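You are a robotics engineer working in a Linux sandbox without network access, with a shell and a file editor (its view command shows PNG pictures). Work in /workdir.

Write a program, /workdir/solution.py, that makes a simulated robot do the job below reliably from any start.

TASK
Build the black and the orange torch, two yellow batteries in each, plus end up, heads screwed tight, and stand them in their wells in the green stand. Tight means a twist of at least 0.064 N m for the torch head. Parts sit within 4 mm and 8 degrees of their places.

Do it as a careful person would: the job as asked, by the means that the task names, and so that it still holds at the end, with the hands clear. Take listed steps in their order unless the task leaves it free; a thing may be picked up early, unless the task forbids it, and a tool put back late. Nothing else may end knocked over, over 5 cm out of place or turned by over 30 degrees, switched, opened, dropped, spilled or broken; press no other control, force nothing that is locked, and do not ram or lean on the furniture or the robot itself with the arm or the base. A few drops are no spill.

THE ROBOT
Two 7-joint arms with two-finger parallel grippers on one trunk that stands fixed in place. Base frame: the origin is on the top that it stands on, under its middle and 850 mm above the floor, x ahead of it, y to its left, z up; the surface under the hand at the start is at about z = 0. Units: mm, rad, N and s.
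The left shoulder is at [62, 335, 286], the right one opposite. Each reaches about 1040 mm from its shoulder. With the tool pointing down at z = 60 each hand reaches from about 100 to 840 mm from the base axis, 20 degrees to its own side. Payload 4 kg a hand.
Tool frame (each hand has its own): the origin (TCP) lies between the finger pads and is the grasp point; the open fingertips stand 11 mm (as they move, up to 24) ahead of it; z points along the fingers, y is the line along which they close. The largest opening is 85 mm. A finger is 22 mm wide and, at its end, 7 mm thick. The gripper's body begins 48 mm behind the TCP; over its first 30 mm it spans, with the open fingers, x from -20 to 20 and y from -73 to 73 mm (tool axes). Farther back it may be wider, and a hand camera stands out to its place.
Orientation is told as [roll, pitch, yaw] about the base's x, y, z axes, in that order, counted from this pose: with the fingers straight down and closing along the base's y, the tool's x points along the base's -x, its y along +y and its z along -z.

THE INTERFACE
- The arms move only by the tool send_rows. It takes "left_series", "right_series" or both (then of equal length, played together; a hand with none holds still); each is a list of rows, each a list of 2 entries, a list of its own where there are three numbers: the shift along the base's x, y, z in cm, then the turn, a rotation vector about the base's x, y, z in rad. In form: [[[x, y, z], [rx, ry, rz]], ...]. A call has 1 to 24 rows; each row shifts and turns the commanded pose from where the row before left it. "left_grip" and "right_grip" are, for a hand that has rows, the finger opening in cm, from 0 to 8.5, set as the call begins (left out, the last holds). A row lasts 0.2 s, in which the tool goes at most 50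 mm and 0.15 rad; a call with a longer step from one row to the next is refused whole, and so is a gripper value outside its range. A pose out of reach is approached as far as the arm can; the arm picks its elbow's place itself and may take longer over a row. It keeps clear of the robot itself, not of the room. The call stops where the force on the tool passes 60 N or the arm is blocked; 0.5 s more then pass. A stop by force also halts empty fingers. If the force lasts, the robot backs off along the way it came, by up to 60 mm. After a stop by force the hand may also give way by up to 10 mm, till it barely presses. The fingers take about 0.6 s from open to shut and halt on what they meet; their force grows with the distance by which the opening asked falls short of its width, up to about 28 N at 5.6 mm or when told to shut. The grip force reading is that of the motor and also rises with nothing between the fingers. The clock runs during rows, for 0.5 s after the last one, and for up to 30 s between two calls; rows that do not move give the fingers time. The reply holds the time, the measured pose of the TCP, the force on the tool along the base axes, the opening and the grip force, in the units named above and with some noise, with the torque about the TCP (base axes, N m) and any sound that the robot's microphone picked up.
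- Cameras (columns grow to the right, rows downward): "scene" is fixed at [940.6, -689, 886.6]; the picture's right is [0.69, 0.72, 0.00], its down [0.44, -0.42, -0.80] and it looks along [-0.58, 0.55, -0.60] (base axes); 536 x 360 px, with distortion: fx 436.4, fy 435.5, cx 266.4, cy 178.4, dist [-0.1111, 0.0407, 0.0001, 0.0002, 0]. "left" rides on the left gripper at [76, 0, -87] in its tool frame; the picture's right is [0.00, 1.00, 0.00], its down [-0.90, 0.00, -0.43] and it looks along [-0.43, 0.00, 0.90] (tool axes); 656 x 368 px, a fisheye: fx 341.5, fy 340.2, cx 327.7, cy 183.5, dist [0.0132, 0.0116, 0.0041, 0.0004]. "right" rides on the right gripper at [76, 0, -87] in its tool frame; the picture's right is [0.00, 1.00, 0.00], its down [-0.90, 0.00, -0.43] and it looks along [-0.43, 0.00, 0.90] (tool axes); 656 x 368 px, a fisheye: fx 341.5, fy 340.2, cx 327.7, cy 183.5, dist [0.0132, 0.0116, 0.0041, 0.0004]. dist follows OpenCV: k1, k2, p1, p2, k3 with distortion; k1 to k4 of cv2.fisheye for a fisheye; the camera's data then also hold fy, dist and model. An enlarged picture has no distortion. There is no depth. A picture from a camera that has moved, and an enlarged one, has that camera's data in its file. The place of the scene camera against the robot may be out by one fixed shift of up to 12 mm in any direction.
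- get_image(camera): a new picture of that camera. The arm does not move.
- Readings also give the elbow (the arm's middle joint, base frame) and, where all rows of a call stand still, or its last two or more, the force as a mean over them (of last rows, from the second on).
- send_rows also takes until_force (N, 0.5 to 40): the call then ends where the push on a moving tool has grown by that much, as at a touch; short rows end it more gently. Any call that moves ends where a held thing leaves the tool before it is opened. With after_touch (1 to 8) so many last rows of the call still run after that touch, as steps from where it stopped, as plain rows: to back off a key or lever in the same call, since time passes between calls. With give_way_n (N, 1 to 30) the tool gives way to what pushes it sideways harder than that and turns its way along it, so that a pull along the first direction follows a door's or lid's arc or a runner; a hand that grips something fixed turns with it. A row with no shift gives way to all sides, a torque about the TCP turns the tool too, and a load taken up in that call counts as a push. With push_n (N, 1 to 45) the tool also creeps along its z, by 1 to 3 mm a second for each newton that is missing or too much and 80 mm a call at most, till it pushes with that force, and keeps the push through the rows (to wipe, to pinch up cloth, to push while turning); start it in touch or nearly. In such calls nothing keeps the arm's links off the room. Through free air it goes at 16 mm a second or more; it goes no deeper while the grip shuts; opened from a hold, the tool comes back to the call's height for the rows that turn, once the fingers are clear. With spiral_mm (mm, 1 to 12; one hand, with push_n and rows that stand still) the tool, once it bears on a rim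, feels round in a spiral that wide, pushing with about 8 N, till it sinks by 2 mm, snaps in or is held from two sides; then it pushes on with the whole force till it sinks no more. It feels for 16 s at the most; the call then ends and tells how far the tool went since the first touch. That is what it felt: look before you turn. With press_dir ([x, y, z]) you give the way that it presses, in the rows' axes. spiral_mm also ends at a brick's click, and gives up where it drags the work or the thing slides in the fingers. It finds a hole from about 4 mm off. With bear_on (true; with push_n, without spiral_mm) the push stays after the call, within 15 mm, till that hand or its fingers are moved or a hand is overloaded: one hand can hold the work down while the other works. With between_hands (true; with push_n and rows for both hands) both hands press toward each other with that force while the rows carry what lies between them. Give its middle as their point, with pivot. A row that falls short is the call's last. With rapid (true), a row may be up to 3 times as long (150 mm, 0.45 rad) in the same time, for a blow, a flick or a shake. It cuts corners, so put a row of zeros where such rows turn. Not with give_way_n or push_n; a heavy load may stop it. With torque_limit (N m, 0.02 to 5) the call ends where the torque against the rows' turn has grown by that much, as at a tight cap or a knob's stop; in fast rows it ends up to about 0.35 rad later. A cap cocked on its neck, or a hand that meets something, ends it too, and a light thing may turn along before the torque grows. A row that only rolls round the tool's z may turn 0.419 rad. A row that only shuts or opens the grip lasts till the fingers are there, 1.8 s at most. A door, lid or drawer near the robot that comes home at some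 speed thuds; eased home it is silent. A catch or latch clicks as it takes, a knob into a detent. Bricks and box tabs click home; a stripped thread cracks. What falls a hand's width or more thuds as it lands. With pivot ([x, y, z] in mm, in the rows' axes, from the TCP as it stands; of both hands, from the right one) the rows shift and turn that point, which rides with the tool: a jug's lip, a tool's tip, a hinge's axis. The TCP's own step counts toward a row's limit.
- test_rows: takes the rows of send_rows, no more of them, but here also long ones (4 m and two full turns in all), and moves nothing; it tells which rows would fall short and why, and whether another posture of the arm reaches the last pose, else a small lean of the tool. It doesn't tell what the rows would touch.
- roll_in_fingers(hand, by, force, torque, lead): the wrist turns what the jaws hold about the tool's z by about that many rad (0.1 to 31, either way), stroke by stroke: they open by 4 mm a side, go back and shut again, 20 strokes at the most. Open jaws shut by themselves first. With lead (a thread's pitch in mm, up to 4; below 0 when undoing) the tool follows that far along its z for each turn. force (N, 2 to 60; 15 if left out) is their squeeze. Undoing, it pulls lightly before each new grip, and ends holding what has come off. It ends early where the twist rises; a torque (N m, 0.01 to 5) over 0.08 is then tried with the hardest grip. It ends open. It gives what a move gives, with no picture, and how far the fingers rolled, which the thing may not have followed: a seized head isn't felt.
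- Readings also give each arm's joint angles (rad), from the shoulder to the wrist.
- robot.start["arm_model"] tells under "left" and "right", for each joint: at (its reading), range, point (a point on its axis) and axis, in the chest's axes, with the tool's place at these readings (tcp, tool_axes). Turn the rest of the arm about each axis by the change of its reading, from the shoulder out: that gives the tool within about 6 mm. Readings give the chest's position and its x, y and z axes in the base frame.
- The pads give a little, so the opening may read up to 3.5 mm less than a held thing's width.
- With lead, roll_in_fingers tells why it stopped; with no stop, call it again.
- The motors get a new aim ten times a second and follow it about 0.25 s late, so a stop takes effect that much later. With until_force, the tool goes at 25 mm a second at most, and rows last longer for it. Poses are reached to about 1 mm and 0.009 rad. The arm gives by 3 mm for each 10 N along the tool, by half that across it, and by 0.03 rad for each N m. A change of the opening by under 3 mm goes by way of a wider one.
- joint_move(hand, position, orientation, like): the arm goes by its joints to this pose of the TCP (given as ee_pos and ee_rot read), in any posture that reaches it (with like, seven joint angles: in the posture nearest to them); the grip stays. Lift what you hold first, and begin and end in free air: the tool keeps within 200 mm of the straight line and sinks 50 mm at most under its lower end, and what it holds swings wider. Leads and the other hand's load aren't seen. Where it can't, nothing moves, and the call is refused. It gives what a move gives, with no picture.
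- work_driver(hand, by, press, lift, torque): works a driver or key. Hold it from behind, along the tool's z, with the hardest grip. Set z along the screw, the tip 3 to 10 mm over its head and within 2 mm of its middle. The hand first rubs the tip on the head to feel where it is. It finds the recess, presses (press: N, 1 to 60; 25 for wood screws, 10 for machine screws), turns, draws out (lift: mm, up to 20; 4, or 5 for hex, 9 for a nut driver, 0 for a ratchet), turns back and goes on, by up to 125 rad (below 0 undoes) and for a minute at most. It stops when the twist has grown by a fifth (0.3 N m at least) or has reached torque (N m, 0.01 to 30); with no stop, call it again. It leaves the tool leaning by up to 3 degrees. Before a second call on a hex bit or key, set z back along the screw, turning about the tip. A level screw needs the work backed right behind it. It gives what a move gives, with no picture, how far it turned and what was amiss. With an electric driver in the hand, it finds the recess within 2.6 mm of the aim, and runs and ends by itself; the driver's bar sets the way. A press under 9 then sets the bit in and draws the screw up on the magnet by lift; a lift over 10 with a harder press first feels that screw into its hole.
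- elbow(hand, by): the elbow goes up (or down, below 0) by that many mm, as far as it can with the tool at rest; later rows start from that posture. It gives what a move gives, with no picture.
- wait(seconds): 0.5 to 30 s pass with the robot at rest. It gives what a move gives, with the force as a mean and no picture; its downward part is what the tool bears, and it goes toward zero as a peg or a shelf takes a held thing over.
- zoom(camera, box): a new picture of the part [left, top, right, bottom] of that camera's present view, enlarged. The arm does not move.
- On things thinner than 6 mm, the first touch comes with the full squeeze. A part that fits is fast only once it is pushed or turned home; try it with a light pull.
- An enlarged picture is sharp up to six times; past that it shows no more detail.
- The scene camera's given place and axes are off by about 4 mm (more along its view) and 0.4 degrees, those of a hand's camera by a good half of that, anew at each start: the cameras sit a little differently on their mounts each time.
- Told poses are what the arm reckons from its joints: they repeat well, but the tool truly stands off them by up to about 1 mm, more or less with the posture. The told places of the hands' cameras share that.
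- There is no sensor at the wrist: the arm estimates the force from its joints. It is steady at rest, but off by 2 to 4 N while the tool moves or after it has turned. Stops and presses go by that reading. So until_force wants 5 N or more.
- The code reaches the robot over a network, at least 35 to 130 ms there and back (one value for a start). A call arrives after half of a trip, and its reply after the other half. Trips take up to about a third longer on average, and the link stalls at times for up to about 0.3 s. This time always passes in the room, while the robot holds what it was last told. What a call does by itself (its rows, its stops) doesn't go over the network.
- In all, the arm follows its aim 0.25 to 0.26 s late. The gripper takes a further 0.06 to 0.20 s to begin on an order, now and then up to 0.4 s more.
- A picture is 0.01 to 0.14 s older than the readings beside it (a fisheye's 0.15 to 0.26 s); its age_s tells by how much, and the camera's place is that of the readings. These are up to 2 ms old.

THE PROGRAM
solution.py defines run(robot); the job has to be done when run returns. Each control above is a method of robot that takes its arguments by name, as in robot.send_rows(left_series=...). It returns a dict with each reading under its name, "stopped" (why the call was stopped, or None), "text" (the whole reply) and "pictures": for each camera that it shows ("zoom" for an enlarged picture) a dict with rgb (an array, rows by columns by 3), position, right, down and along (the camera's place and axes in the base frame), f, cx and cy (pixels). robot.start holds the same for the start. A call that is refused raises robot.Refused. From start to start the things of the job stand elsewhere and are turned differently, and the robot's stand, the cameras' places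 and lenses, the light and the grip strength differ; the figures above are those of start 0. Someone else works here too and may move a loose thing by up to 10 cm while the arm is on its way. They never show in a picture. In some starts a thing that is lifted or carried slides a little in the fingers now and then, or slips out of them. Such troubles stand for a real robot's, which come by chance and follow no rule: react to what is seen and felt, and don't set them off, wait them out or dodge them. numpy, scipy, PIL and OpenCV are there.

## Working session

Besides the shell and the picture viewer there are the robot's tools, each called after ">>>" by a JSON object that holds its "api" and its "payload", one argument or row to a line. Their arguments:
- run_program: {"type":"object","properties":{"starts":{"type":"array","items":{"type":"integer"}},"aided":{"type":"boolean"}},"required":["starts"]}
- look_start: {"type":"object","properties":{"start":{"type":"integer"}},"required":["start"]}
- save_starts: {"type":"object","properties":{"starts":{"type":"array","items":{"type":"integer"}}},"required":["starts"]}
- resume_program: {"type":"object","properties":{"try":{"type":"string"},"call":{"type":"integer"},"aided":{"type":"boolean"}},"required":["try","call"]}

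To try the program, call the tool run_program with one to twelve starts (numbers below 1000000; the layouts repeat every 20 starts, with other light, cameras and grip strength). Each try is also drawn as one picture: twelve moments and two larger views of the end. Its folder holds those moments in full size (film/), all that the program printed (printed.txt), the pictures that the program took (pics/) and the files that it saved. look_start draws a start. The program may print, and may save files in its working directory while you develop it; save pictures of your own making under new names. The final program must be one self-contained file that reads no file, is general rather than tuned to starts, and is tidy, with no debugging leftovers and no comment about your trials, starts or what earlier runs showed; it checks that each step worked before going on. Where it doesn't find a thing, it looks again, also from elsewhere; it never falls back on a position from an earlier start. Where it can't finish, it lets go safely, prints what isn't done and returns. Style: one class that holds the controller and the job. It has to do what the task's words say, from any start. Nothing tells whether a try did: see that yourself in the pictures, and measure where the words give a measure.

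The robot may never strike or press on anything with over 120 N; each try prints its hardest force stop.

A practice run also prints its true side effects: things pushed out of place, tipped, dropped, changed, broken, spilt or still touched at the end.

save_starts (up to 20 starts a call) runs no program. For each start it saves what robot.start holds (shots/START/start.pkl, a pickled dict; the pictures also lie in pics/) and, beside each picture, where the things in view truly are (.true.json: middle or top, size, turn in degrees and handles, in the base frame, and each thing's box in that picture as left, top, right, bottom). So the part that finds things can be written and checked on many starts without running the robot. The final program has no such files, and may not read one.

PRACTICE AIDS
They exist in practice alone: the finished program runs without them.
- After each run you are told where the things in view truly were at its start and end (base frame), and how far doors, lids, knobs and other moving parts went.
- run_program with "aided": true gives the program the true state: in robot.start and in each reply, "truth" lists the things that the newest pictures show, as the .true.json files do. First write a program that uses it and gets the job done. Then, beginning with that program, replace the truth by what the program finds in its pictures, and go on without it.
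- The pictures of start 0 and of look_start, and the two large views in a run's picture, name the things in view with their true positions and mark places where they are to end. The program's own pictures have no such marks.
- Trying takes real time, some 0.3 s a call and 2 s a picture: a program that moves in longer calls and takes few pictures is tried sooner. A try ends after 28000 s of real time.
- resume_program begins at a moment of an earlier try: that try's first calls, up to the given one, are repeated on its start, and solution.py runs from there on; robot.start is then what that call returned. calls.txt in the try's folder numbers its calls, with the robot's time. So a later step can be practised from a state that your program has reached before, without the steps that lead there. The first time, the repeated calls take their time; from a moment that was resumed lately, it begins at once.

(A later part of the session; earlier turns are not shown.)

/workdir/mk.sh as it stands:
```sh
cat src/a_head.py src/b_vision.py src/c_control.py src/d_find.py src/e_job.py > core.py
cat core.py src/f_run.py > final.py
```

```bash
cd /workdir && sed -n 900,1330p solution.py
```

```text
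        stopped = self.line(hand, position, axes, step)
        if stopped:
            raise Trouble(f'the {hand} arm was stopped: {stopped}')

    def shift(self, hand, by, step=30.0):
        self.move(hand, self.position(hand) + by, step=step)

    def settle(self, hand, position, axes, along):
        """Moves straight to a pose and works off what is left of the error across a direction."""
        self.move(hand, position, axes)
        for _ in range(2):
            miss = aside(position - self.position(hand), along)
            if norm(miss) < 0.45 and angle(self.axes(hand)[:, 2], axes[:, 2]) < 0.007:
                break
            self.move(hand, self.position(hand) + 0.7 * miss, axes)

    def grip(self, hand, opening):
        if abs(opening - self.opening(hand)) > 2:
            self.call('send_rows', **{hand + '_series': [STILL], hand + '_grip': min(opening, 85.0) / 10})

    def release(self, hand, extra=16.0):
        hold, self.held[hand], self.hold[hand] = self.hold[hand], None, None
        self.grip(hand, hold.widths[1] + extra)

    def check_hold(self, hand):
        """Raises if what the hand held has left it."""
        part = self.held[hand]
        if part and (self.opening(hand) < min(self.hold[hand].widths[0], 33) - 7
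                     or 'left the tool' in str(self.state['stopped'])):
            middle = self.load(hand).middle
            if part.top is None or norm(aside(middle - part.middle, part.axis)) > 15:
                part.lose(middle)
            self.release(hand, 0)
            self.call('wait', seconds=2)
            raise Trouble(f'the {part} slipped from the {hand} hand')

    def course(self, hand, corners, along, roll):
        """Poses close together along the corners; the tool turns on the way between the second and the last but one."""
        begin, first = self.axes(hand), self.present_roll(hand)
        legs = norm(np.diff(corners, axis=0))
        tilt = unit(np.cross(begin[:, 2], along)) * angle(begin[:, 2], along)
        turning = abs(roll - first) + norm(tilt)
        middle = legs[1:-1] + 1e-6
        costs = np.concatenate([legs[:1], middle * max(1, 200 * turning / middle.sum()), legs[-1:]]) + 1e-6
        marks = np.concatenate([[0], np.cumsum(costs)])
        at = np.concatenate([np.linspace(a, b, int((b - a) / 18) + 2)[1:] for a, b in zip(marks, marks[1:])])
        positions = np.column_stack([np.interp(at, marks, corners[:, k]) for k in range(3)])
        shares = np.interp(at, marks[[1, -2]], [0, 1])
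        return positions, self.rolled(hand, positions, turn(np.outer(shares, tilt)) @ begin[:, 2],
                                      first + shares * (roll - first))

    def passage(self, hand, position, axes):
        """A test of which poses on the way to this one are in reach and leave a gap; near its ends less will do."""
        def gaps(*poses):
            return self.clearance(hand, *poses, self.opening(hand), load=self.hold[hand], other_arm=True)

        ends = np.array([self.position(hand), position]), np.array([self.axes(hand), axes])
        end_gaps, end_margins = gaps(*ends), self.reach_margin(hand, *ends)

        def passable(positions, turned, gap):
            away = norm(positions[:, None] - ends[0])
            good = self.reach_margin(hand, positions, turned) >= (end_margins - 5 + 0.1 * away).min(axis=1, initial=0)
            least_gap = (end_gaps - 1.5 + 0.12 * np.maximum(away - 60, 0)).min(axis=1, initial=gap)
            return good & (gaps(positions, turned) >= least_gap)

        return passable

    def route(self, hand, position, axes):
        """The shortest of some plain ways to a pose that is in reach and clear all along, or None."""
        start, roll, passable = self.position(hand), self.roll(hand, position, axes), self.passage(hand, position, axes)
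        ways = []
        for lift in (0, 35, 70, 110, 160, 220, 290, 370):
            level = min(start[2], position[2]) + lift
            ends = [np.append(p[:2], max(p[2], level)) for p in (start, position)]
            height = max(ends[0][2], ends[1][2])
            detours = [[]] + [[[x, y, height]] for x in (180, 270, 360)
                              for y in (start[1], position[1], (start[1] + position[1]) / 2, 0.0)]
            detours += [[[x, start[1], height], [x, position[1], height]] for x in (200, 290, 370)]
            ways += [np.array([start, ends[0], *detour, ends[1], position]) for detour in detours]
        ways.sort(key=lambda way: norm(np.diff(way, axis=0)).sum() + 40 * len(way))
        courses = (self.course(hand, way, axes[:, 2], roll) + (gap,) for gap in (25, 12) for way in ways)
        return next((course[:2] for course in courses if passable(*course).all()), None)

    def winding_route(self, hand, position, axes):
        """A way to a pose, found by growing random branches from both its ends until two meet; or None.

        A state on it is the position, and the tool's direction and roll scaled to lengths.
        """
        passable, scale = self.passage(hand, position, axes), 200

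        def poses(states):
            return states[:, :3], self.rolled(hand, states[:, :3], unit(states[:, 3:6]), states[:, 6] / scale)

        def stretch(first, last):
            states = np.linspace(first, last, int(norm(last - first) / 14) + 2)[1:]
            good = (norm(states[:, 3:6]) > 0.75 * scale) & passable(*poses(states), 15)
            return states[:np.argmin(np.append(good, False))], good.all()

        def grow(tree, target):
            branch = min(tree, key=lambda branch: norm(branch[-1] - target))
            states, whole = stretch(branch[-1], target)
            if len(states):
                tree.append(branch + [states[-1 if whole else len(states) * 2 // 3]])
            return whole

        trees = ([[np.r_[self.position(hand), scale * self.axes(hand)[:, 2], scale * self.present_roll(hand)]]],
                 [[np.r_[position, scale * axes[:, 2], scale * self.roll(hand, position, axes)]]])
        for count in range(800):
            tree, other = trees[count % 2], trees[1 - count % 2]
            target = self.random.uniform([130, -450, 150, -1, -1, -1, -ROLL_LIMIT],
                                         [480, 450, 450, 1, 1, 0, ROLL_LIMIT])
            target = np.r_[target[:3], scale * unit(target[3:6]), scale * target[6]]
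            if count % 8 < 4:
                tip = tree[-1][-1]
                target = tip + (target - tip) * 0.3 * (self.random.random(7) < 0.4) + np.r_[60 * UP, np.zeros(4)]
            grow(tree, target)
            if grow(other, tree[-1][-1]):
                corners, way = trees[0][-1] + trees[1][-1][-2::-1], []
                while len(corners) > 1:
                    far = next((k for k in range(len(corners) - 1, 1, -1) if stretch(corners[0], corners[k])[1]), 1)
                    way.append(np.linspace(corners[0], corners[far], int(norm(corners[far] - corners[0]) / 14) + 2)[1:])
                    corners = corners[far:]
                return poses(np.concatenate(way))
        return None

    def sway(self, hand, joints):
        """The tool's poses while the joints go to these angles, at which it stands as it does now."""
        model, shares = self.robot.start['arm_model'][hand], np.linspace(0, 1, 15)[:, None]
        angles = (1 - shares) * self.state[hand + '_joint angles'] + shares * joints - model['at']
        positions, axes = np.array(model['tcp']), np.eye(3)
        for joint in reversed(range(7)):
            point, rotation = model['point'][joint], turn(np.outer(angles[:, joint], model['axis'][joint]))
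            positions, axes = point + dot(rotation, (positions - point)[..., None, :]), rotation @ axes
        positions += self.position(hand) - (1 - shares) * positions[0] - shares * positions[-1]
        return positions, axes @ axes[0].T @ self.axes(hand)

    def straighten(self, hand):
        """Brings the elbow up again where it has drifted aside, if the tool has room to sway as it does so."""
        position, axes, joints = self.position(hand), self.axes(hand), self.planned_joints(hand)
        drift = np.abs(joints - self.state[hand + '_joint angles']).max()
        if drift < 0.35 or not self.in_reach(hand, position, axes, 0):
            return
        way = self.sway(hand, joints)
        gaps = self.clearance(hand, *way, self.opening(hand), load=self.hold[hand], other_arm=True)
        if gaps.min() > 8 + 0.3 * norm(way[0] - position).max():
            try:
                self.call('joint_move', hand=hand, position=position.tolist(), like=joints.tolist(),
                          orientation=Rotation.from_matrix(axes @ TOOL_DOWN).as_euler('xyz').tolist())
            except Trouble as trouble:
                print(trouble)
            self.check_hold(hand)

    def follow(self, hand, positions, axes):
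        """Plays a course of close poses in rows of a safe length, as far as the arm keeps to it."""
        positions = np.vstack([self.position(hand), positions])
        turns = Rotation.from_matrix(np.concatenate([self.axes(hand)[None], axes]))
        steps = np.maximum(norm(np.diff(positions, axis=0)) / (32 if self.held[hand] else 44),
                           (turns[1:] * turns[:-1].inv()).magnitude() / 0.135) + 1e-6
        marks = np.concatenate([[0], np.cumsum(steps)])
        count = int(marks[-1] + 1) + 1
        weights = np.minimum(1, (np.minimum(np.arange(count), np.arange(count)[::-1]) + 1) / 2)
        at = np.minimum(np.cumsum(weights) / weights.sum(), 1) * marks[-1]
        self.straighten(hand)
        for stretch in np.array_split(at, count // 11 + 1):
            places = np.column_stack([np.interp(stretch, marks, positions[:, k]) for k in range(3)])
            stopped = self.play(hand, places, Slerp(marks, turns)(stretch).as_matrix())
            if stopped:
                raise Trouble(f'the {hand} arm was stopped: {stopped}')
            self.straighten(hand)
            if norm(places[-1] - self.position(hand)) > 6:
                return

    def go(self, hand, positions, axes, costs=None):
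        """Takes the hand by a clear way to a pose, or to the cheapest of several that it can get to."""
        positions, axes = np.reshape(positions, (-1, 3)), np.reshape(axes, (-1, 3, 3))
        costs = np.zeros(1) if costs is None else costs
        goals = np.argsort(costs)[:min(5, np.isfinite(costs).sum())]
        plans = [(index, self.route) for index in goals] + [(index, self.winding_route) for index in goals[:2]]
        for index, planner in plans:
            for _ in range(3):
                way = planner(hand, positions[index], axes[index])
                if way is None:
                    break
                self.follow(hand, *way)
                turned = Rotation.from_matrix(axes[index] @ self.axes(hand).T).magnitude()
                if norm(positions[index] - self.position(hand)) < 4 and turned < 0.03:
                    return index
        raise Trouble(f'no clear way for the {hand} arm')

    def park(self, hand):
        """Takes a hand out of the other's way, to its own side."""
        if hand not in self.parked:
            places = np.array([[x, SIDE[hand] * 580, z] for x in (280.0, 350.0) for z in (300.0, 360.0)])
            along = np.tile(-UP, (len(places), 1))
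            axes = self.rolled(hand, places, along, np.full(len(places), np.clip(self.present_roll(hand), -2, 2)))
            self.go(hand, places, axes, np.arange(len(places)))
            self.parked.add(hand)

    def vantage(self, point, directions, distance):
        """Takes a camera to look at a point from one of these directions, past all else. Returns its hand."""
        lines = point + directions[:, None] * np.arange(30, distance, 8)[:, None]
        lines = np.pad(lines, ((0, 0), (0, 0), (0, 1)))
        gaps = [box_gaps(lines, self.boxes)] + [sphere_gaps(lines, spheres) for spheres in self.bystanders(point)]
        screened = np.clip(1 - np.min(gaps, axis=0) / 16, 0, 1.5)
        options = []
        for hand in (hand for hand in HANDS if not self.held[hand]):
            sights = [[-np.sin(off), 0, np.cos(off)] for off in (0.05, 0.25, 0.5)]
            axes = np.concatenate([frame(-direction, around(direction, 16)) @ frame(sight, [1, 0, 0]).T
                                   for direction in directions for sight in sights])
            eyes = point + distance * np.repeat(directions, 16 * len(sights), axis=0)
            positions = eyes - axes @ self.camera[hand]['eye']
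            costs = self.effort(hand, positions, axes) + 2 * angle(axes[:, :, 2], -UP)
            costs += 6 * np.repeat(screened, 16 * len(sights))
            costs += sum(3 * (norm(eyes - eye) < 100) for eye in self.vain_eyes)
            best = np.argsort(np.where(self.in_reach(hand, positions, axes), costs, np.inf))[:150]
            positions, axes, costs = positions[best], axes[best], costs[best]
            costs[self.room(hand, positions, axes, self.opening(hand)) < 15] = np.inf
            options.append((costs.min(), hand, positions, axes, costs))
        _, hand, *poses = min(options, key=lambda option: option[0])
        if not np.isfinite(poses[2]).any():
            raise Trouble('no hand can look from there')
        self.park(OTHER[hand])
        self.go(hand, *poses)
        return hand

    def hover(self, hand, position, axes, outline, top, axis):
        """Goes to the pose, or a little to one side of it, so that the camera shows most of an outline."""
        sideways = across(axes[:, 0] - axes[:, 2] * 0.7, UP)
        offsets = np.array([0.0, -25, 25, -50, 50, -75, -100])
        positions, all_axes = position + np.outer(offsets, sideways), np.tile(axes, (len(offsets), 1, 1))
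        costs = np.abs(offsets) / 400
        for index, place in enumerate(positions):
            load = self.hold[hand].carried(place, axes).spheres() if self.hold[hand] else np.zeros((0, 4))
            lens = dict(self.lens_at(hand, place, axes), cover=np.vstack([load, *self.bystanders(top)]))
            whole = len(contour(outline, top, axis, lens['eye'])[0])
            costs[index] += sum(norm(lens['eye'] - eye) < 20 for eye in self.vain_eyes)
            costs[index] -= 1.5 * len(contour_in(lens, outline, top, axis)[0]) / max(whole, 100)
            costs[index] += 2 * max(0, 0.4 - angle(lens['eye'] - top, axis)) * any(row[0] == 'side' for row in outline)
        gaps = self.room(hand, positions, all_axes, self.opening(hand), load=self.hold[hand])
        costs[(gaps < 12) & (offsets != 0)] = np.inf
        self.go(hand, positions, all_axes, costs)

    # Finding things

    def find_stand(self):
        """Finds the green stand and from it the bench's furniture. The hands keep high and near the robot."""
        for x in (290.0, 220.0, 150.0):
            for hand in HANDS:
                self.move(hand, self.position(hand) * [0, 1, 1] + [x, 0, 0])
            for camera in ('right', 'left', 'scene'):
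                wells = self.spot_wells(camera)
                if wells is not None:
                    return self.lay_out(*wells)
        raise Trouble('the green stand is not to be seen')

    def spot_wells(self, camera):
        """The middles of the orange and the black well, or None if this camera does not show them."""
        places, masks = colour_map(self.picture(camera), WELL_TOP)
        radius = 2 * np.hypot(*np.mgrid[-20:21, -20:21])
        ring, disc = (np.abs(radius - 23.5) < 4).astype(float), (radius < 40).astype(float)
        rings = (cv2.filter2D(masks['orange'].astype(float), -1, 2 * ring / ring.sum() - 2 * disc / disc.sum())
                 + cv2.filter2D(masks['green'].astype(float), -1, disc / disc.sum()))
        peak = np.unravel_index(np.argmax(rings), rings.shape)
        directions = around(UP, 90)
        cells = np.array(peak)[::-1] + np.linspace(15, 60, 30)[:, None, None] * directions[:, 1::-1]
        green = sample(masks['green'].astype(np.float32), cells).sum(axis=0)
        toward = directions[np.argmax(np.convolve(np.tile(green, 3), np.hanning(15), 'same')[90:180])]
        guesses = places[peak] + np.outer([0, WELL_SPACING], toward)
        view = self.close_up(camera, guesses, 50)
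        orange, black = (fit_standing(view, OUTLINES[name], guess, UP, 20, doubt=4)
                         for name, guess in zip(('orange well', 'black well'), guesses))
        if min(orange.share, black.share) < 0.5 or abs(norm(black.top - orange.top) - WELL_SPACING) > 4:
            return None
        return orange.top, black.top

    def lay_out(self, orange, black):
        """Places the bench's furniture from its two wells."""
        origin, yaw = (orange + black) * [0.5, 0.5, 0], angle_about(UP, np.array([0.0, 1.0, 0.0]), black - orange)
        axes = turn(yaw * UP)
        boxes = FURNITURE + [0, 0, 0, 0, yaw, 0, 0, 0]
        boxes[:, :2] = origin[:2] + boxes[:, :2] @ axes[:2, :2].T
        self.boxes = np.vstack([MAST, boxes])
        self.wells = {colour: Seat(colour + ' well', top, UP, WELL_DEPTH, True)
                      for colour, top in (('orange', orange), ('black', black))}
        self.tube = Seat('tube', origin + axes @ TUBE_MOUTH, axes @ unit(TUBE_AXIS), 122 - FINGER_REACH - 4, False)
        self.nest = origin + axes @ NEST

    def calibrate(self, hand, name, top, axis):
        """Works out how the hand's camera sits, from views all round an outline of known level.

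        Returns the outline's fit and the views.
        """
        outline, views, tops = OUTLINES[name], [], []
        self.park(OTHER[hand])
        way = 1 if self.present_roll(hand) < 0 else -1
        for roll, height in ((-2.3, 120), (-1.9, 50), (-0.5, 50), (0.9, 50), (1.3, 120)):
            rises, rolls = (values.ravel() for values in np.meshgrid(np.arange(0.0, 100, 20), [0, -0.25, 0.25]))
            positions = top + np.outer(height + rises, axis)
            axes = self.rolled(hand, positions, 0 * positions - axis, way * roll + rolls)
            clear = self.room(hand, positions, axes, self.opening(hand)) > 12
            if clear.any():
                self.go(hand, positions, axes, np.where(clear, rises / 20 + 2 * np.abs(rolls), np.inf))
                view = self.close_up(hand, top, 36)
                found = fit_standing(view, outline, top, axis, 16, doubt=5)
                if found.share > 0.4:
                    views.append(view)
                    tops.append(top := found.top)
        found = fit_mount(views, tops, outline, axis) if len(views) >= 3 else None
        if found is None or found.share < 0.5:
            raise Trouble(f'the {name} is not to be seen')
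        self.camera[hand] = remounted(dict(self.camera[hand], tool=np.eye(3)), found.mount)
        return found, [remounted(view, found.mount) for view in views]

    def floors(self, point, span):
        """The levels of the bench and of the furniture's plates within span of a point."""
        plates = (beside_boxes(point, self.boxes) < span) & (self.boxes[:, 7] > 20) & (self.boxes[:, 7] <= WELL_TOP)
        return np.unique(np.append(self.boxes[plates, 7], 0.0))

    def lookouts(self, near):
        """Yields cameras in turn, each from another place: first those that show a point, then all over the bench."""
        yield from (hand for hand in HANDS if hand not in self.parked)
        middle = self.wells['black'].top * [0, 0.5, 0]
        spots = [middle + [x, y, 0] for x in (170, 450) for y in (-60, 220)]
        looks = [(spot, 0 if spot[0] < 300 else 2) for spot in spots]
        looks += [(spot, side) for side in (1, 3) for spot in spots]
        if near is not None:
            looks = [(near * [1, 1, 0], side) for side in (2, 0, 1, 3)] + looks
        for spot, side in looks:
            bearings = side * np.pi / 2 + np.array([0, -0.4, 0.4])
            directions = unit(np.column_stack([np.cos(bearings), np.sin(bearings), np.full(3, 1.7)]))
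            try:
                yield self.vantage(spot, directions, 440)
            except Trouble:
                continue

    def search(self, wanted):
        """Looks from one place after another until the parts are found."""
        refused, near = [], wanted[0].near
        for camera in self.lookouts(near):
            view = self.picture(camera)
            places, masks = colour_map(view, 25.0)
            for colour in sorted({part.colour for part in wanted}):
                missing = [part for part in wanted if part.colour == colour]
                if colour == 'black' and near is not None and inside(view, project(view, near * [1, 1, 0])):
                    self.recognise(camera, near * [1, 1, 0] + 45 * UP, missing, 110)
                tries = 0
                for spot in self.patches(places, masks[colour], near, 420 if colour == 'black' else np.inf):
                    missing = [part for part in missing if part.top is None]
                    if not missing or tries == 8:
                        break
                    if not self.explained(view, spot, colour) and sum(norm(spot - other) < 20 for other in refused) < 2:
                        tries += 1
                        if not self.recognise(camera, spot, missing, 16):
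                            refused.append(spot)
            wanted = [part for part in wanted if part.top is None]
            if not wanted:
                return
        raise Missing('not to be found: ' + ', '.join(map(str, wanted)))

    @staticmethod
    def patches(places, mask, near, radius):
        """The middles of the patches in a mask that lie within a radius of near, the likeliest first."""
        cover = cv2.GaussianBlur(mask.astype(np.float32), (0, 0), 3.0)
        rank = np.where(cover > 0.45, cv2.GaussianBlur(cover, (0, 0), 3.0), -np.inf)
        if near is not None:
            away = norm(aside(places - near, UP))
            rank = np.where(away < radius, rank - away / 1500, -np.inf)
        for _ in range(150):
            peak = np.unravel_index(np.argmax(rank), rank.shape)
            if not np.isfinite(rank[peak]):
                return
            yield places[peak]
            rank[max(peak[0] - 13, 0):peak[0] + 14, max(peak[1] - 13, 0):peak[1] + 14] = -np.inf

    def explained(self, view, spot, colour):
        """Whether what shows at a spot is a known part, the furniture or the robot."""
        rises = np.arange(0.0, 430, 6)
        sight = spot + np.outer((rises + 4 - spot[2]) / (view['eye'][2] - spot[2]), view['eye'] - spot)
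        boxes = self.boxes if colour == 'black' else self.boxes[len(MAST):]
        boxes = boxes[boxes[:, 7] > (20 if colour == 'black' else 38)]
        known = [spheres + [0, 0, 0, 5] for spheres in self.loose_spheres()]
        return (box_distances(sight, boxes).min() < 3 or hidden(view, spot[None])[0]
                or bool(known) and behind(view['eye'], sight[0], np.concatenate(known)))

    def recognise(self, camera, spot, candidates, span):
        """Looks closely at a spot and gives its place to the one of the candidate parts that is there, if any.

        A part that has not been handled yet is likely to stand upright; for another pose it has to fit very well.
        """
        longest = max(part.length for part in candidates)
        view = self.close_up(camera, spot, span + 0.7 * longest + 15)
        ray = (view['eye'] - spot) / (view['eye'] - spot)[2]
        kinds = {part.kind: part for part in candidates if part.top is None}.values()
        others = [other.middle for other in self.parts if other.top is not None and not self.holder(other)]
        results = []
        for axes, enough in (([UP], 0.74), ([-UP], 0.8), (around(UP, 96 if longest > 100 else 48), 1.0)):
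            for part in kinds:
                for floor in self.floors(spot + 20 * ray, span):
                    found = self.try_poses(view, part, spot, ray, floor, axes, span)
                    pose = replace(part, top=found.top, axis=found.axis)
                    least = 0.8 if part.near is None and pose.axis[2] < 0.9 else 0.62
                    if (found.share > least and self.may_rest(pose)
                            and all(norm(other - pose.middle) > 20 for other in others)
                            and sum(norm(place - pose.middle) < 20 for place in part.missed) < 3):
                        results.append((found, part))
            if any(found.share > enough and found.count > 80 for found, _ in results):
                break
        if results:
            found, part = max(results, key=lambda result: result[0].score)
            part.top, part.axis, part.key = found.top, found.axis, None
        return bool(results)

    def may_rest(self, part):
        """Whether a part could rest as it is: about flat on the bench or a plate, or leaning on the furniture."""
        if part.lying and abs(part.axis[2]) * part.length > 17:
            return -12 < box_gaps(part.spheres(), self.boxes[self.boxes[:, 7] > 10]) < 5
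        return abs(self.floors(part.middle, 0).max() - part.floor) < 5

    def try_poses(self, view, part, spot, ray, floor, axes, span):
        """The best fit of a part that rests on a floor, along one of these axes, on the ray through spot."""
        outline, lying, guesses = OUTLINES[str(part)], len(axes) > 1, []
        level = floor + (part.mean_radius if lying else part.length / 2)
        for axis in axes:
            smear = (axis - ray * axis[2]) * part.length / 2 + [1e-3, 0, 0]
            shifts = grid(unit(smear) * max(norm(smear), span), span * np.cross(UP, unit(smear)), step=2.2)
            guesses.append((spot + ray * (level - spot[2]) + axis * part.length / 2, axis, shifts))
        if lying and span > 50:
            guesses = guesses[::4]
        if lying and part.colour == 'black':
            view = unslotted(view, spot)
        _, top, axis = match(view, outline, guesses, 2.2)
```

```bash
cd /workdir && ls runs/039_start169/pics | grep -v json | grep -v -E '_(left|right|scene)\.png' | tr '\n' ' '; echo; ls runs/039_start169/pics | wc -l; cat runs/039_start169/printed.txt | head -50; cat mont.py; cat mkdev.sh; ls dev
```

```text
004_zoom.png 006_zoom.png 007_zoom.png 008_zoom.png 009_zoom.png 010_zoom.png 011_zoom.png 013_zoom.png 015_zoom.png 016_zoom.png 017_zoom.png 018_zoom.png 028_zoom.png 032_zoom.png 037_zoom.png 040_zoom.png 045_zoom.png 050_zoom.png 052_zoom.png 060_zoom.png 065_zoom.png 068_zoom.png 072_zoom.png 074_zoom.png 078_zoom.png 089_zoom.png 091_zoom.png 094_zoom.png 105_zoom.png 106_zoom.png 117_zoom.png 121_zoom.png 132_zoom.png 133_zoom.png 143_zoom.png 152_zoom.png 170_zoom.png 185_zoom.png 186_zoom.png 195_zoom.png 198_zoom.png 212_zoom.png 223_zoom.png 224_zoom.png 232_zoom.png 239_zoom.png 254_zoom.png 257_zoom.png 261_zoom.png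 263_zoom.png 268_zoom.png 275_zoom.png 283_zoom.png 289_zoom.png 298_zoom.png 310_zoom.png 311_zoom.png 316_zoom.png 324_zoom.png 334_zoom.png 341_zoom.png 354_zoom.png 357_zoom.png 362_zoom.png 372_zoom.png 385_zoom.png 393_zoom.png 401_zoom.png 404_zoom.png 413_zoom.png 415_zoom.png 422_zoom.png 430_zoom.png 445_zoom.png 448_zoom.png 457_zoom.png 465_zoom.png 478_zoom.png 480_zoom.png 487_zoom.png 495_zoom.png 509_zoom.png 511_zoom.png 519_zoom.png 521_zoom.png 528_zoom.png 530_zoom.png 537_zoom.png 539_zoom.png 546_zoom.png 548_zoom.png 558_zoom.png 560_zoom.png 567_zoom.png 575_zoom.png 583_zoom.png 585_zoom.png 594_zoom.png 601_zoom.png 616_zoom.png 618_zoom.png 625_zoom.png 633_zoom.png 641_zoom.png 643_zoom.png 650_zoom.png 657_zoom.png 671_zoom.png 673_zoom.png 680_zoom.png 687_zoom.png 701_zoom.png 703_zoom.png 710_zoom.png 717_zoom.png 732_zoom.png 734_zoom.png 
256
the left hand missed the yellow battery
the yellow battery is not where it was
the orange barrel slipped from the left hand
the yellow battery slipped from the left hand
the right arm was stopped: stopped in row 2 (right hand): the arm was blocked (hand on something outside); the commanded pose is now the measured one
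no hand can grip the yellow battery
the left hand met something beside the yellow battery
the left hand met something beside the yellow battery
the right hand met something beside the yellow battery
the left hand met something beside the yellow battery
no clear way for the right arm
the left hand met something beside the yellow battery
the right hand met something beside the yellow battery
the left hand met something beside the yellow battery
the left hand met something beside the yellow battery
the left hand met something beside the yellow battery
the left hand met something beside the yellow battery
the left hand met something beside the yellow battery
the left hand met something beside the yellow battery
no hand can grip the yellow battery
the left hand met something beside the yellow battery
the right hand met something beside the yellow battery
the left hand met something beside the yellow battery
no hand can grip the yellow battery
the left hand met something beside the yellow battery
the right hand met something beside the yellow battery
the left hand met something beside the yellow battery
the right hand met something beside the yellow battery
the left hand met something beside the yellow battery
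the right hand met something beside the yellow battery
the left hand met something beside the yellow battery
Stopped: the yellow battery could not be put into the orange rim. Not done: load the orange barrel; screw on the orange head; stand the orange torch in its well.
import sys,cv2,numpy as np
out=sys.argv[1]; cols=int(sys.argv[2]); W=int(sys.argv[3]); fs=sys.argv[4:]
ims=[]
for f in fs:
    im=cv2.imread(f); k=W/im.shape[1]; im=cv2.resize(im,None,fx=k,fy=k,interpolation=cv2.INTER_AREA if k<1 else cv2.INTER_CUBIC)[:, :W]
    im=np.pad(im,((0,0),(0,W-im.shape[1]),(0,0)))
    cv2.putText(im,f.split('/')[-1][:-4],(3,14),0,0.5,(255,0,255),1); ims.append(im)
rows=[]
for i in range(0,len(ims),cols):
    r=ims[i:i+cols]; H=max(m.shape[0] for m in r)
    r=[np.pad(m,((0,H-m.shape[0]),(0,0),(0,0))) for m in r]
    while len(r)<cols: r.append(np.zeros_like(r[0]))
    rows.append(np.hstack(r))
cv2.imwrite(out,np.vstack(rows))
sh mk.sh; cat core.py dev/dbg2.py dev/${1:-r0}.py > solution.py; python3 -c "import solution"
cal.py
cal2.py
cb.py
cf.py
core_old.py
dbg.py
dbg2.py
drops.py
e1.py
e2.py
e3.py
e4.py
e5.py
e6.py
e7.py
e8.py
ed.py
ex.py
fi.py
g1.py
g2.py
g3.py
g4.py
gauges.pkl
ins.py
lib.py
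mg.py
ml.py
mock.py
mock2.py
mock3.py
off.py
ortho.py
p131.py
r0.py
r1.py
r2.py
r3.py
r4.py
rect.py
reg.pkl
reg1.py
reg2.py
rim.py
s131.pkl
s131.py
sv.py
syn.py
t1.py
t10.py
t11.py
t12.py
t13.py
t14.py
t15.py
t16.py
t17.py
t18.py
t19.py
t2.py
t3.py
t4.py
t5.py
t6.py
t7.py
t8.py
t9.py
tri.py
tri1.py
u131.py
u132.py
u133.py
u134.py
u135.py
u136.py
u137.py
u138.py
u139.py
u140.py
wire.py
```

```bash
cd /workdir && sed -n 1330,1700p solution.py
```

```text
        _, top, axis = match(view, outline, guesses, 2.2)
        if not lying:
            return fit_standing(view, outline, top, axis, 5, doubt=3)
        pose = replace(part, top=top, axis=axis)
        return max((self.fit_fallen(view, way, 7, 0.15) for way in (pose, pose.reversed)), key=lambda way: way.score)

    def fit_fallen(self, view, part, span, sweep):
        """Fits a lying part about as it is told or, where that is clearly better, with one end on something."""
        def lying(pose):
            return fit_lying(view, part.outline, pose.top, pose.axis, part.length, span, sweep)

        def may_be(other):
            pose = replace(part, top=other.top, axis=other.axis)
            return other.share > max(found.share + 0.07, 0.6) and pose.lying and self.may_rest(pose)

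        found = lying(part)
        if not 0.2 < found.share < 0.8:
            return found
        others = [lying(part.propped(rise)) for rise in (-12, -6, 6, 12)]
        if box_gaps(part.spheres(), self.boxes[self.boxes[:, 7] > 10]) < 25:
            leaning = fit_leaning(view, part.outline, found, part.mean_radius, part.length)
            others += [leaning] * int(leaning.share > max(found.share + 0.12, 0.7))
        return max(filter(may_be, others), key=lambda other: other.score, default=found)

    def examine(self, hand, part):
        """Measures a part anew from close by; it is lost if it is not about where it was.

        Where an end faces the camera, this also tells which end it is.
        """
        view = self.close_up(hand, [part.top] if part.sunk else [part.top, part.foot], part.radius + 18)
        sight = view['eye'] - part.middle
        end_shows = abs(sight @ part.axis) - part.length / 2 > 0.4 * norm(aside(sight, part.axis))
        span = 7 if part.sunk else 16
        if part.lying and part.colour == 'black':
            view = unslotted(view, part.middle)
        fits = [self.fit_fallen(view, pose, 14, 0.25) if part.lying
                else replace(fit_standing(view, part.outline, pose.top, pose.axis, span), axis=pose.axis)
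                for pose in ([part, part.reversed] if end_shows and not part.sunk else [part])]
        found = max(fits, key=lambda found: found.score)
        if found.share > 0.5:
            part.top, part.axis = found.top, found.axis
            part.key = find_tab(view, part) if part.kind == 'barrel' and not part.lying else None
        elif not (part.sunk and self.confirm(part)):
            self.vain_eyes.append(view['eye'])
            part.missed.append(part.middle)
            part.lose()
            raise Trouble(f'the {part} is not where it was')
        part.near = None

    def examine_end(self, part):
        """Examines a lying part from beyond one of its ends."""
        side = np.cross(UP, part.axis)
        directions = unit([end * part.axis + off * side + UP for end in (-1, 1) for off in (0, -0.4, 0.4)])
        self.examine(self.vantage(part.middle, directions, 170 + 0.8 * part.length), part)

    def confirm(self, part):
        """Looks, from up to three sides, whether a part that should sit in something does so."""
        directions = unit(part.axis + 0.45 * around(part.axis, 12))
        for _ in range(3):
            view = self.close_up(self.vantage(part.top, directions, 180), part.top, part.radius + 14)
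            found = fit_standing(view, part.outline, part.top, part.axis, 7)
            if found.share > (0.55 if norm(found.top - part.top) < 4.5 else 0.75):
                part.top = found.top
                return True
            directions = directions[angle(directions, view['eye'] - part.top) > 0.5]
        return False

    def sits(self, part, seat, depth):
        """Whether the part is seen to sit in a seat, that deep."""
        part.top, part.axis, part.sunk = seat.top + (part.length - depth) * seat.axis, seat.axis, depth
        if not self.confirm(part):
            part.lose()
        return part.top is not None

    def count_batteries(self, barrel):
        """Looks down the bore: the higher the topmost battery's bright cap, the more of the bore it fills."""
        hand = self.vantage(barrel.top, barrel.axis[None], 170)
        view = self.close_up(hand, barrel.top, 26)
        found = fit_standing(view, barrel.outline, barrel.top, barrel.axis, 8)
        if found.share < 0.4:
            raise Trouble(f'the {barrel} is not to be seen')
        barrel.top = found.top
        directions, radii = around(barrel.axis, 48), np.arange(0.25, 14, 0.5)
        tube = barrel.top - 14 * barrel.axis + 19.5 * directions
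        white = np.median(sample(view['rgb'], project(view, tube[None]))[..., 1:])
        bore = sample(view['rgb'], project(view, barrel.top + radii[:, None, None] * directions))[..., 1:].mean(axis=-1)
        filled = np.average(np.mean(bore > 0.55 * white, axis=1), weights=radii)
        return int(filled > 0.14) + int(filled > 0.55)

    def gauge(self, hand):
        """Measures how the part now sits in the hand. Returns whether that could be seen."""
        part, pivot, closing = self.load(hand), self.position(hand), self.axes(hand)[:, 1]
        view = self.close_up(hand, [part.top, part.foot], part.radius + 12)
        outline, side = OUTLINES[str(part)], np.cross(closing, part.axis)
        turns = np.array([0.03 * closing, 0.01 * side])
        found = fit([view], outline, part.top, part.axis, np.array([side, 0.5 * closing, 4 * part.axis]), turns,
                    reaches=(3.0, 1.5, 0.8, 0.5))
        if found.share < 0.7:
            shifts = grid(9 * side, 20 * part.axis, step=1.0)
            sag = angle_about(closing, part.axis, UP) * self.by_top(hand)
            pivoted = np.arange(min(sag, 0) - 0.45, max(sag, 0) + 0.45, 2 / part.length)
            guesses = [(pivot + rotation @ (part.top - pivot), rotation @ part.axis, shifts)
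                       for rotation in turn(np.outer(pivoted, closing))]
            _, top, axis = match(view, outline, guesses, 1.0)
            slid = fit([view], outline, top, axis, np.array([4 * side, 0.5 * closing, 4 * axis]), 2 * turns)
            found = slid if slid.share > max(found.share + 0.1, 0.72) else found
        if found.share < 0.4:
            return False
        part.top, part.axis = found.top, found.axis
        key = find_tab(view, part) if part.kind == 'barrel' else None
        if key is not None:
            part.key = unit(key + part.key) if part.key is not None and angle(key, part.key) < 0.07 else key
        self.hold[hand] = part.gripped(pivot, self.axes(hand))
        return True

    # Handling

    @staticmethod
    def off_floor(part, positions, axes, width):
        """The positions, raised as needed to keep the fingers off what a part rests on."""
        lowest = positions[:, 2] + fingertip(width) * axes[:, 2, 2] - np.abs(axes[:, 2, :2]) @ [11, width / 2 + 12]
        return positions + np.outer(np.maximum(part.floor + 2.5 - lowest, 0), UP)

    def side_grasps(self, part, tilts):
        """Grasps all round a part near its top: positions, axes, ways out, tilts against its axis, and the width.

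        With a tilt above zero the camera sees the part more from the side.
        """
        tilt, toward = np.repeat(tilts, 24)[:, None], np.tile(around(part.axis, 24), (len(tilts), 1))
        cos, sin = np.cos(tilt), np.sin(tilt)
        axes = frame(-part.axis * cos - toward * sin, toward * cos - part.axis * sin)
        fair = (axes[:, 2, 2] < -0.4) & (np.abs(axes[:, 2, 1]) < 0.28)
        axes, tilt, width = axes[fair], tilt[fair], 2 * part.radius
        positions = part.top - (FINGER_REACH - fingertip(width) * np.cos(tilt) - 11 * np.abs(np.sin(tilt))) * part.axis
        ways_out = 0 * positions + (part.axis if part.sunk else UP)
        return self.off_floor(part, positions, axes, width), axes, ways_out, tilt[:, 0], width

    def end_grasps(self, part):
        """Such grasps by the two ends of a lying part, with their tilts about its axis."""
        tilt = np.radians(np.tile(np.arange(-60, 61, 15), 2))
        ways_out = turn(np.outer(tilt, part.axis)) @ across(UP, part.axis)
        axes = frame(-ways_out, np.cross(np.outer(np.repeat([-1, 1], len(tilt) // 2), part.axis), ways_out))
        positions = part.middle + (fingertip(part.length) - 8) * ways_out
        return self.off_floor(part, positions, axes, part.length), axes, ways_out, tilt, part.length

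    @staticmethod
    def takings(hold):
        """The axes, in the frame of the tool that holds a part, with which the other hand can take it by its top."""
        axes, holder = frame(-hold.axis, around(hold.axis, 4)), hand_spheres(hold.widths[0])
        tops = np.tile(hold.top, (4, 1))
        gaps = [sphere_gaps(placed(hand_spheres(2 * hold.radius + play), tops + back * hold.axis, axes), holder)
                for play, back in ((0, 0), (22, 0), (22, 30))]
        return axes[(np.min(gaps, axis=0) > 2) & (not hold.by_ends)]

    def clear_grasps(self, part, hands, tilts):
        """All grasps for which there is room, each with a cost and its tilt, the cheapest first.

        For a fallen part, those that graze the margin round its neighbours come last.
        """
        kinds = [self.side_grasps(part, tilts), self.side_grasps(part.reversed, tilts)]
        if part.lying and part.length > 100:
            shortened = replace(part.reversed, top=part.foot + 30 * part.axis)
            kinds.append(self.side_grasps(shortened, np.radians([-90, 90])))
        elif part.lying:
            kinds.append(self.end_grasps(part))
        options = []
        for hand in hands:
            for kind, (positions, axes, ways_out, tilt, width) in enumerate(kinds):
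                costs = np.minimum(np.abs(tilt) * 4, 5) + self.effort(hand, positions, axes)
                costs += 15 * np.abs(axes[:, 2, 1]) * part.lying + 3 * ((tilt < -0.4) | (tilt > 1.1)) * (kind == 0)
                for vain in part.vain_axes:
                    costs += 5 * (np.abs(axes[:, :, 1] @ vain[:, 1]) > 0.9)
                    costs += 5 * (np.sum(axes * vain, axis=(1, 2)) > 2.75)
                for play in (20.0, 11.0, 6.0):
                    gaps = [self.room(hand, positions + rise * ways_out, axes, width + play, [part])
                            for rise in (0, 15, max(70, part.sunk + 35))]
                    total = costs + 40 / play + np.maximum(20 - np.minimum(gaps[1], gaps[2] - 10), 0) / 4
                    least = np.min(gaps, axis=0)
                    total += np.clip(4 - gaps[0], 0, 4) * (not part.lying)
                    total += (least <= 0.5) * (40 - 4 * np.clip(least, -5, 1))
                    for i in np.flatnonzero(least > (-3.5 if part.lying else 0.5)):
                        grasp = Grasp(hand, positions[i], axes[i], ways_out[i], width + play, kind == 0)
                        options.append((total[i], abs(tilt[i]), grasp))
        return sorted(options, key=lambda option: option[0])

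    def plan_grasp(self, part, seat, hands=HANDS, tilts=np.radians(np.arange(-90, 91, 15))):
        """The best grasp: if it may be, one by the top with which the hand can take the part straight to the seat.

        Next come those from which it is stood up anew or passes to the other hand, last those that only move it.
        """
        axial = replace(part, top=np.zeros(3), axis=-UP, key=None)
        onward = {hand: self.seat_poses(OTHER[hand], axial, seat)[2].min() if seat else np.inf for hand in hands}
        least, best = np.inf, None
        for cost, tilt, grasp in self.clear_grasps(part, hands, tilts):
            if cost > least:
                break
            hold = part.gripped(grasp.position, grasp.axes)
            if not grasp.direct:
                cost += 4 + min(onward[grasp.hand], 8) if len(self.takings(hold)) else 25
            elif seat:
                further = self.seat_poses(grasp.hand, hold, seat)[2].min()
                grasp.direct = bool(np.isfinite(further))
                cost += further if grasp.direct else 8 if tilt < 1.1 or part.length > 100 else 25
            if cost < least:
                least, best = cost, grasp
        if best is None:
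            raise Trouble(f'no hand can grip the {part}')
        return best

    def seat_poses(self, hand, hold, seat):
        """Tool poses that bring the held part's foot to the mouth of a seat, and their costs (inf: it can't be)."""
        keys = around(seat.axis, 24) if seat.key is None or hold.key is None else seat.key[None]
        positions, axes = hold.tool_poses(seat.top + hold.length * seat.axis, seat.axis, keys)
        opening = 2 * hold.radius + 16
        things = [part for part in self.parts if part.top is not None and norm(part.top - seat.top) < 10]
        gaps = [self.room(hand, positions - depth * seat.axis, axes, opening, things)
                for depth in (seat.depth - (14 if seat.outline else 3), -40)]
        costs = self.strain(hand, positions + 40 * seat.axis, axes) + np.maximum(30 - gaps[1], 0) / 10
        return positions, axes, np.where(np.min(gaps, axis=0) > 6, costs, np.inf)

    def approach(self, part, seat, **limits):
        """Sets the open fingers of a fitting hand about a part. Returns the grasp."""
        if part.top is None:
            self.search([part])
        if part.lying:
            self.examine_end(part)
        try:
            grasp = self.plan_grasp(part, seat, **limits)
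        except Trouble:
            if not part.sunk:
                part.missed.append(part.middle)
                part.lose()
            raise
        hand = grasp.hand
        self.park(OTHER[hand])
        self.grip(hand, grasp.opening)
        try:
            self.hover(hand, grasp.position + 70 * grasp.way_out, grasp.axes, part.outline, part.top, part.axis)
            self.examine(hand, part)
            self.park(OTHER[hand])
            grasp = self.plan_grasp(part, seat, hands=[hand], **limits)
            above = grasp.position + (2 * part.radius + 8 if part.lying else FINGER_REACH + 9) * grasp.way_out
            self.grip(hand, grasp.opening)
            self.go(hand, above, grasp.axes)
            self.settle(hand, above, grasp.axes, grasp.way_out)
            stopped = all(self.line(hand, grasp.position, grasp.axes, step=4, until_force=7) for _ in range(2))
            if stopped and norm(self.position(hand) - grasp.position) > 3:
                self.move(hand, above + 20 * grasp.way_out)
                raise Trouble(f'the {hand} hand met something beside the {part}')
        except Trouble:
            part.vain_axes += [grasp.axes] * (part.top is not None)
            raise
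        return grasp

    def take(self, hand, part, pose):
        """Shuts the fingers on a part at this pose. Returns whether they hold it."""
        opening = self.opening(hand)
        self.grip(hand, 0)
        hold = pose.gripped(self.position(hand), self.axes(hand))
        if not hold.widths[0] - 6 < self.opening(hand) < hold.widths[1] + 3:
            self.grip(hand, opening)
            return False
        if not hold.by_ends:
            hold.top, hold.axis = hold.top * [1, 0, 1], unit(hold.axis * [1, 0, 1])
        self.held[hand], self.hold[hand] = part, hold
        return True

    def pick(self, part, seat):
        grasp = self.approach(part, seat)
        hand, self.taken_by[grasp.hand] = grasp.hand, grasp
        held = self.take(hand, part, part)
        self.shift(hand, (part.sunk + 35) * grasp.way_out, step=12)
        if not held:
            raise Trouble(f'the {hand} hand missed the {part}')
        if part.lying and not self.hold[hand].by_ends:
            self.gauge(hand)

    def meeting(self, giver):
        """Poses of both hands at which the part that one holds can pass to the other."""
        taker, hold = OTHER[giver], self.hold[giver]
        tops = np.array([[x, y, z] for x in (260.0, 320, 380) for y in (-70, 0, 70) for z in (190, 260, 330)])
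        directions = unit([[x, SIDE[taker], z] for x in (-0.6, -0.3, 0, 0.3, 0.6) for z in (-0.5, 0, 0.5)])
        poses = [(*hold.tool_poses(top, axis, around(axis, 12)), np.tile(top, (12, 1)), np.tile(axis, (12, 1)))
                 for top in tops for axis in directions]
        takings = self.takings(hold)
        positions, axes, tops, directions = (np.concatenate(column * len(takings)) for column in zip(*poses))
        taking = axes @ np.repeat(takings, len(axes) // len(takings), axis=0)
        stops = [(giver, positions, axes), (giver, positions - 80 * axes[:, :, 2], axes), (taker, tops, taking),
                 (taker, tops + 90 * directions, taking)]
        ease = np.min([np.minimum(self.reach_margin(*stop), 100 * (ROLL_LIMIT - np.abs(self.roll(*stop))))
                       for stop in stops], axis=0)
        best = np.argsort(tops[:, 2] / 30 + 6 * angle(axes[:, :, 2], -UP) - np.minimum(ease, 35))[:200]
        gaps = np.min([self.room(hand, p[best], a[best], 65) for hand, p, a in stops], axis=0)
        if gaps.max() < 15:
            raise Trouble('the hands cannot meet')
        index = best[np.argmax(gaps >= min(30, gaps.max()))]
        return positions[index], axes[index], taking[index]

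    def hand_over(self, giver):
        """Passes a part that is held by its foot to the other hand, which takes it by its top."""
        taker, part = OTHER[giver], self.held[giver]
        position, axes, taking = self.meeting(giver)
        self.park(taker)
        self.go(giver, position, axes)
        self.grip(taker, 2 * part.radius + 22)
        pose = self.load(giver)
        self.go(taker, pose.top + 170 * pose.axis, taking)
        try:
            self.move(taker, pose.top + 65 * pose.axis, taking)
            self.check_hold(giver)
            fingers = placed(hand_spheres(self.opening(giver)), self.position(giver), self.axes(giver))
            view = dict(self.close_up(taker, pose.top, pose.radius + 22), cover=fingers)
            plane = square_to(pose.axis)
            top = match(view, pose.outline, [(pose.top, pose.axis, grid(*(16 * plane), step=1.2))], 1.2)[1]
            found = fit([view], pose.outline, top, pose.axis, np.vstack([20 * plane, 3 * pose.axis]), 0.06 * plane,
                        reaches=(2.5, 1.5, 0.8, 0.5))
            if found.share < 0.45:
                raise Trouble(f'the {part} does not show in the {giver} hand')
            pose.top, pose.axis = found.top, found.axis
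            pose.key = find_tab(view, pose) if part.kind == 'barrel' else None
            self.hold[giver] = pose.gripped(self.position(giver), self.axes(giver))
            taking = frame(-pose.axis, taking[:, 0])
            goal = pose.top - (FINGER_REACH - fingertip(2 * part.radius)) * pose.axis
            if self.clearance(taker, goal + np.outer([0, 32], pose.axis), taking, self.opening(taker)).min() < 12:
                raise Trouble(f'the {taker} arm has no room to take the {part}')
            self.settle(taker, goal + 32 * pose.axis, taking, pose.axis)
            self.line(taker, goal, taking, step=4, until_force=7)
            self.check_hold(giver)
            if norm(self.position(taker) - goal) > 4 or not self.take(taker, part, pose):
                raise Trouble(f'the {taker} hand missed the {part}')
        except Trouble:
            self.shift(taker, -110 * self.axes(taker)[:, 2])
            raise
        self.taken_by.pop(taker, None)
        self.release(giver, 22)
        self.shift(giver, -80 * self.axes(giver)[:, 2])
        self.park(giver)

    def depth(self, hand, seat):
        """How deep the foot of the held part is in a seat."""
        return (seat.top - self.load(hand).foot) @ seat.axis

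    def lower(self, hand, seat, depth):
        """Lowers the held part gently along a seat's axis, until it is that deep or bears. Returns how deep it is."""
        reached = [self.depth(hand, seat)] * 2
        while self.line(hand, self.position(hand) - (depth - reached[-1]) * seat.axis, step=2, until_force=5):
            reached.append(self.depth(hand, seat))
            if reached[-1] > seat.depth - 2 or reached[-1] < reached[-3 if reached[-1] > 20 else -2] + 1.5:
                break
        return self.depth(hand, seat)

    def feel_in(self, hand, seat):
        """Feels round on the rim of a seat, pushing lightly, until the held part sinks in."""
        self.call('send_rows', **{hand + '_series': [STILL] * 3}, push_n=4, spiral_mm=4,
                  press_dir=(-seat.axis).tolist())
        self.check_hold(hand)

    def lead_in(self, hand, seat, goal=SWITCH_LEVEL - 22):
        """Takes a barrel into the tube, but not as far as its switch, which the rim could slide.

        To that end, feeling for the mouth begins so high that the push runs out in time.
        """
        for _ in range(3):
            depth = self.lower(hand, seat, goal)
            if depth < 20:
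                self.shift(hand, (depth + PUSH_TRAVEL - goal) * seat.axis)
                self.feel_in(hand, seat)
            if self.depth(hand, seat) > 20:
                return self.line_up(hand, seat)
        self.shift(hand, (self.depth(hand, seat) + 30) * seat.axis, step=12)
        raise Trouble(f'the {self.held[hand]} did not go into the {seat.outline}')
```

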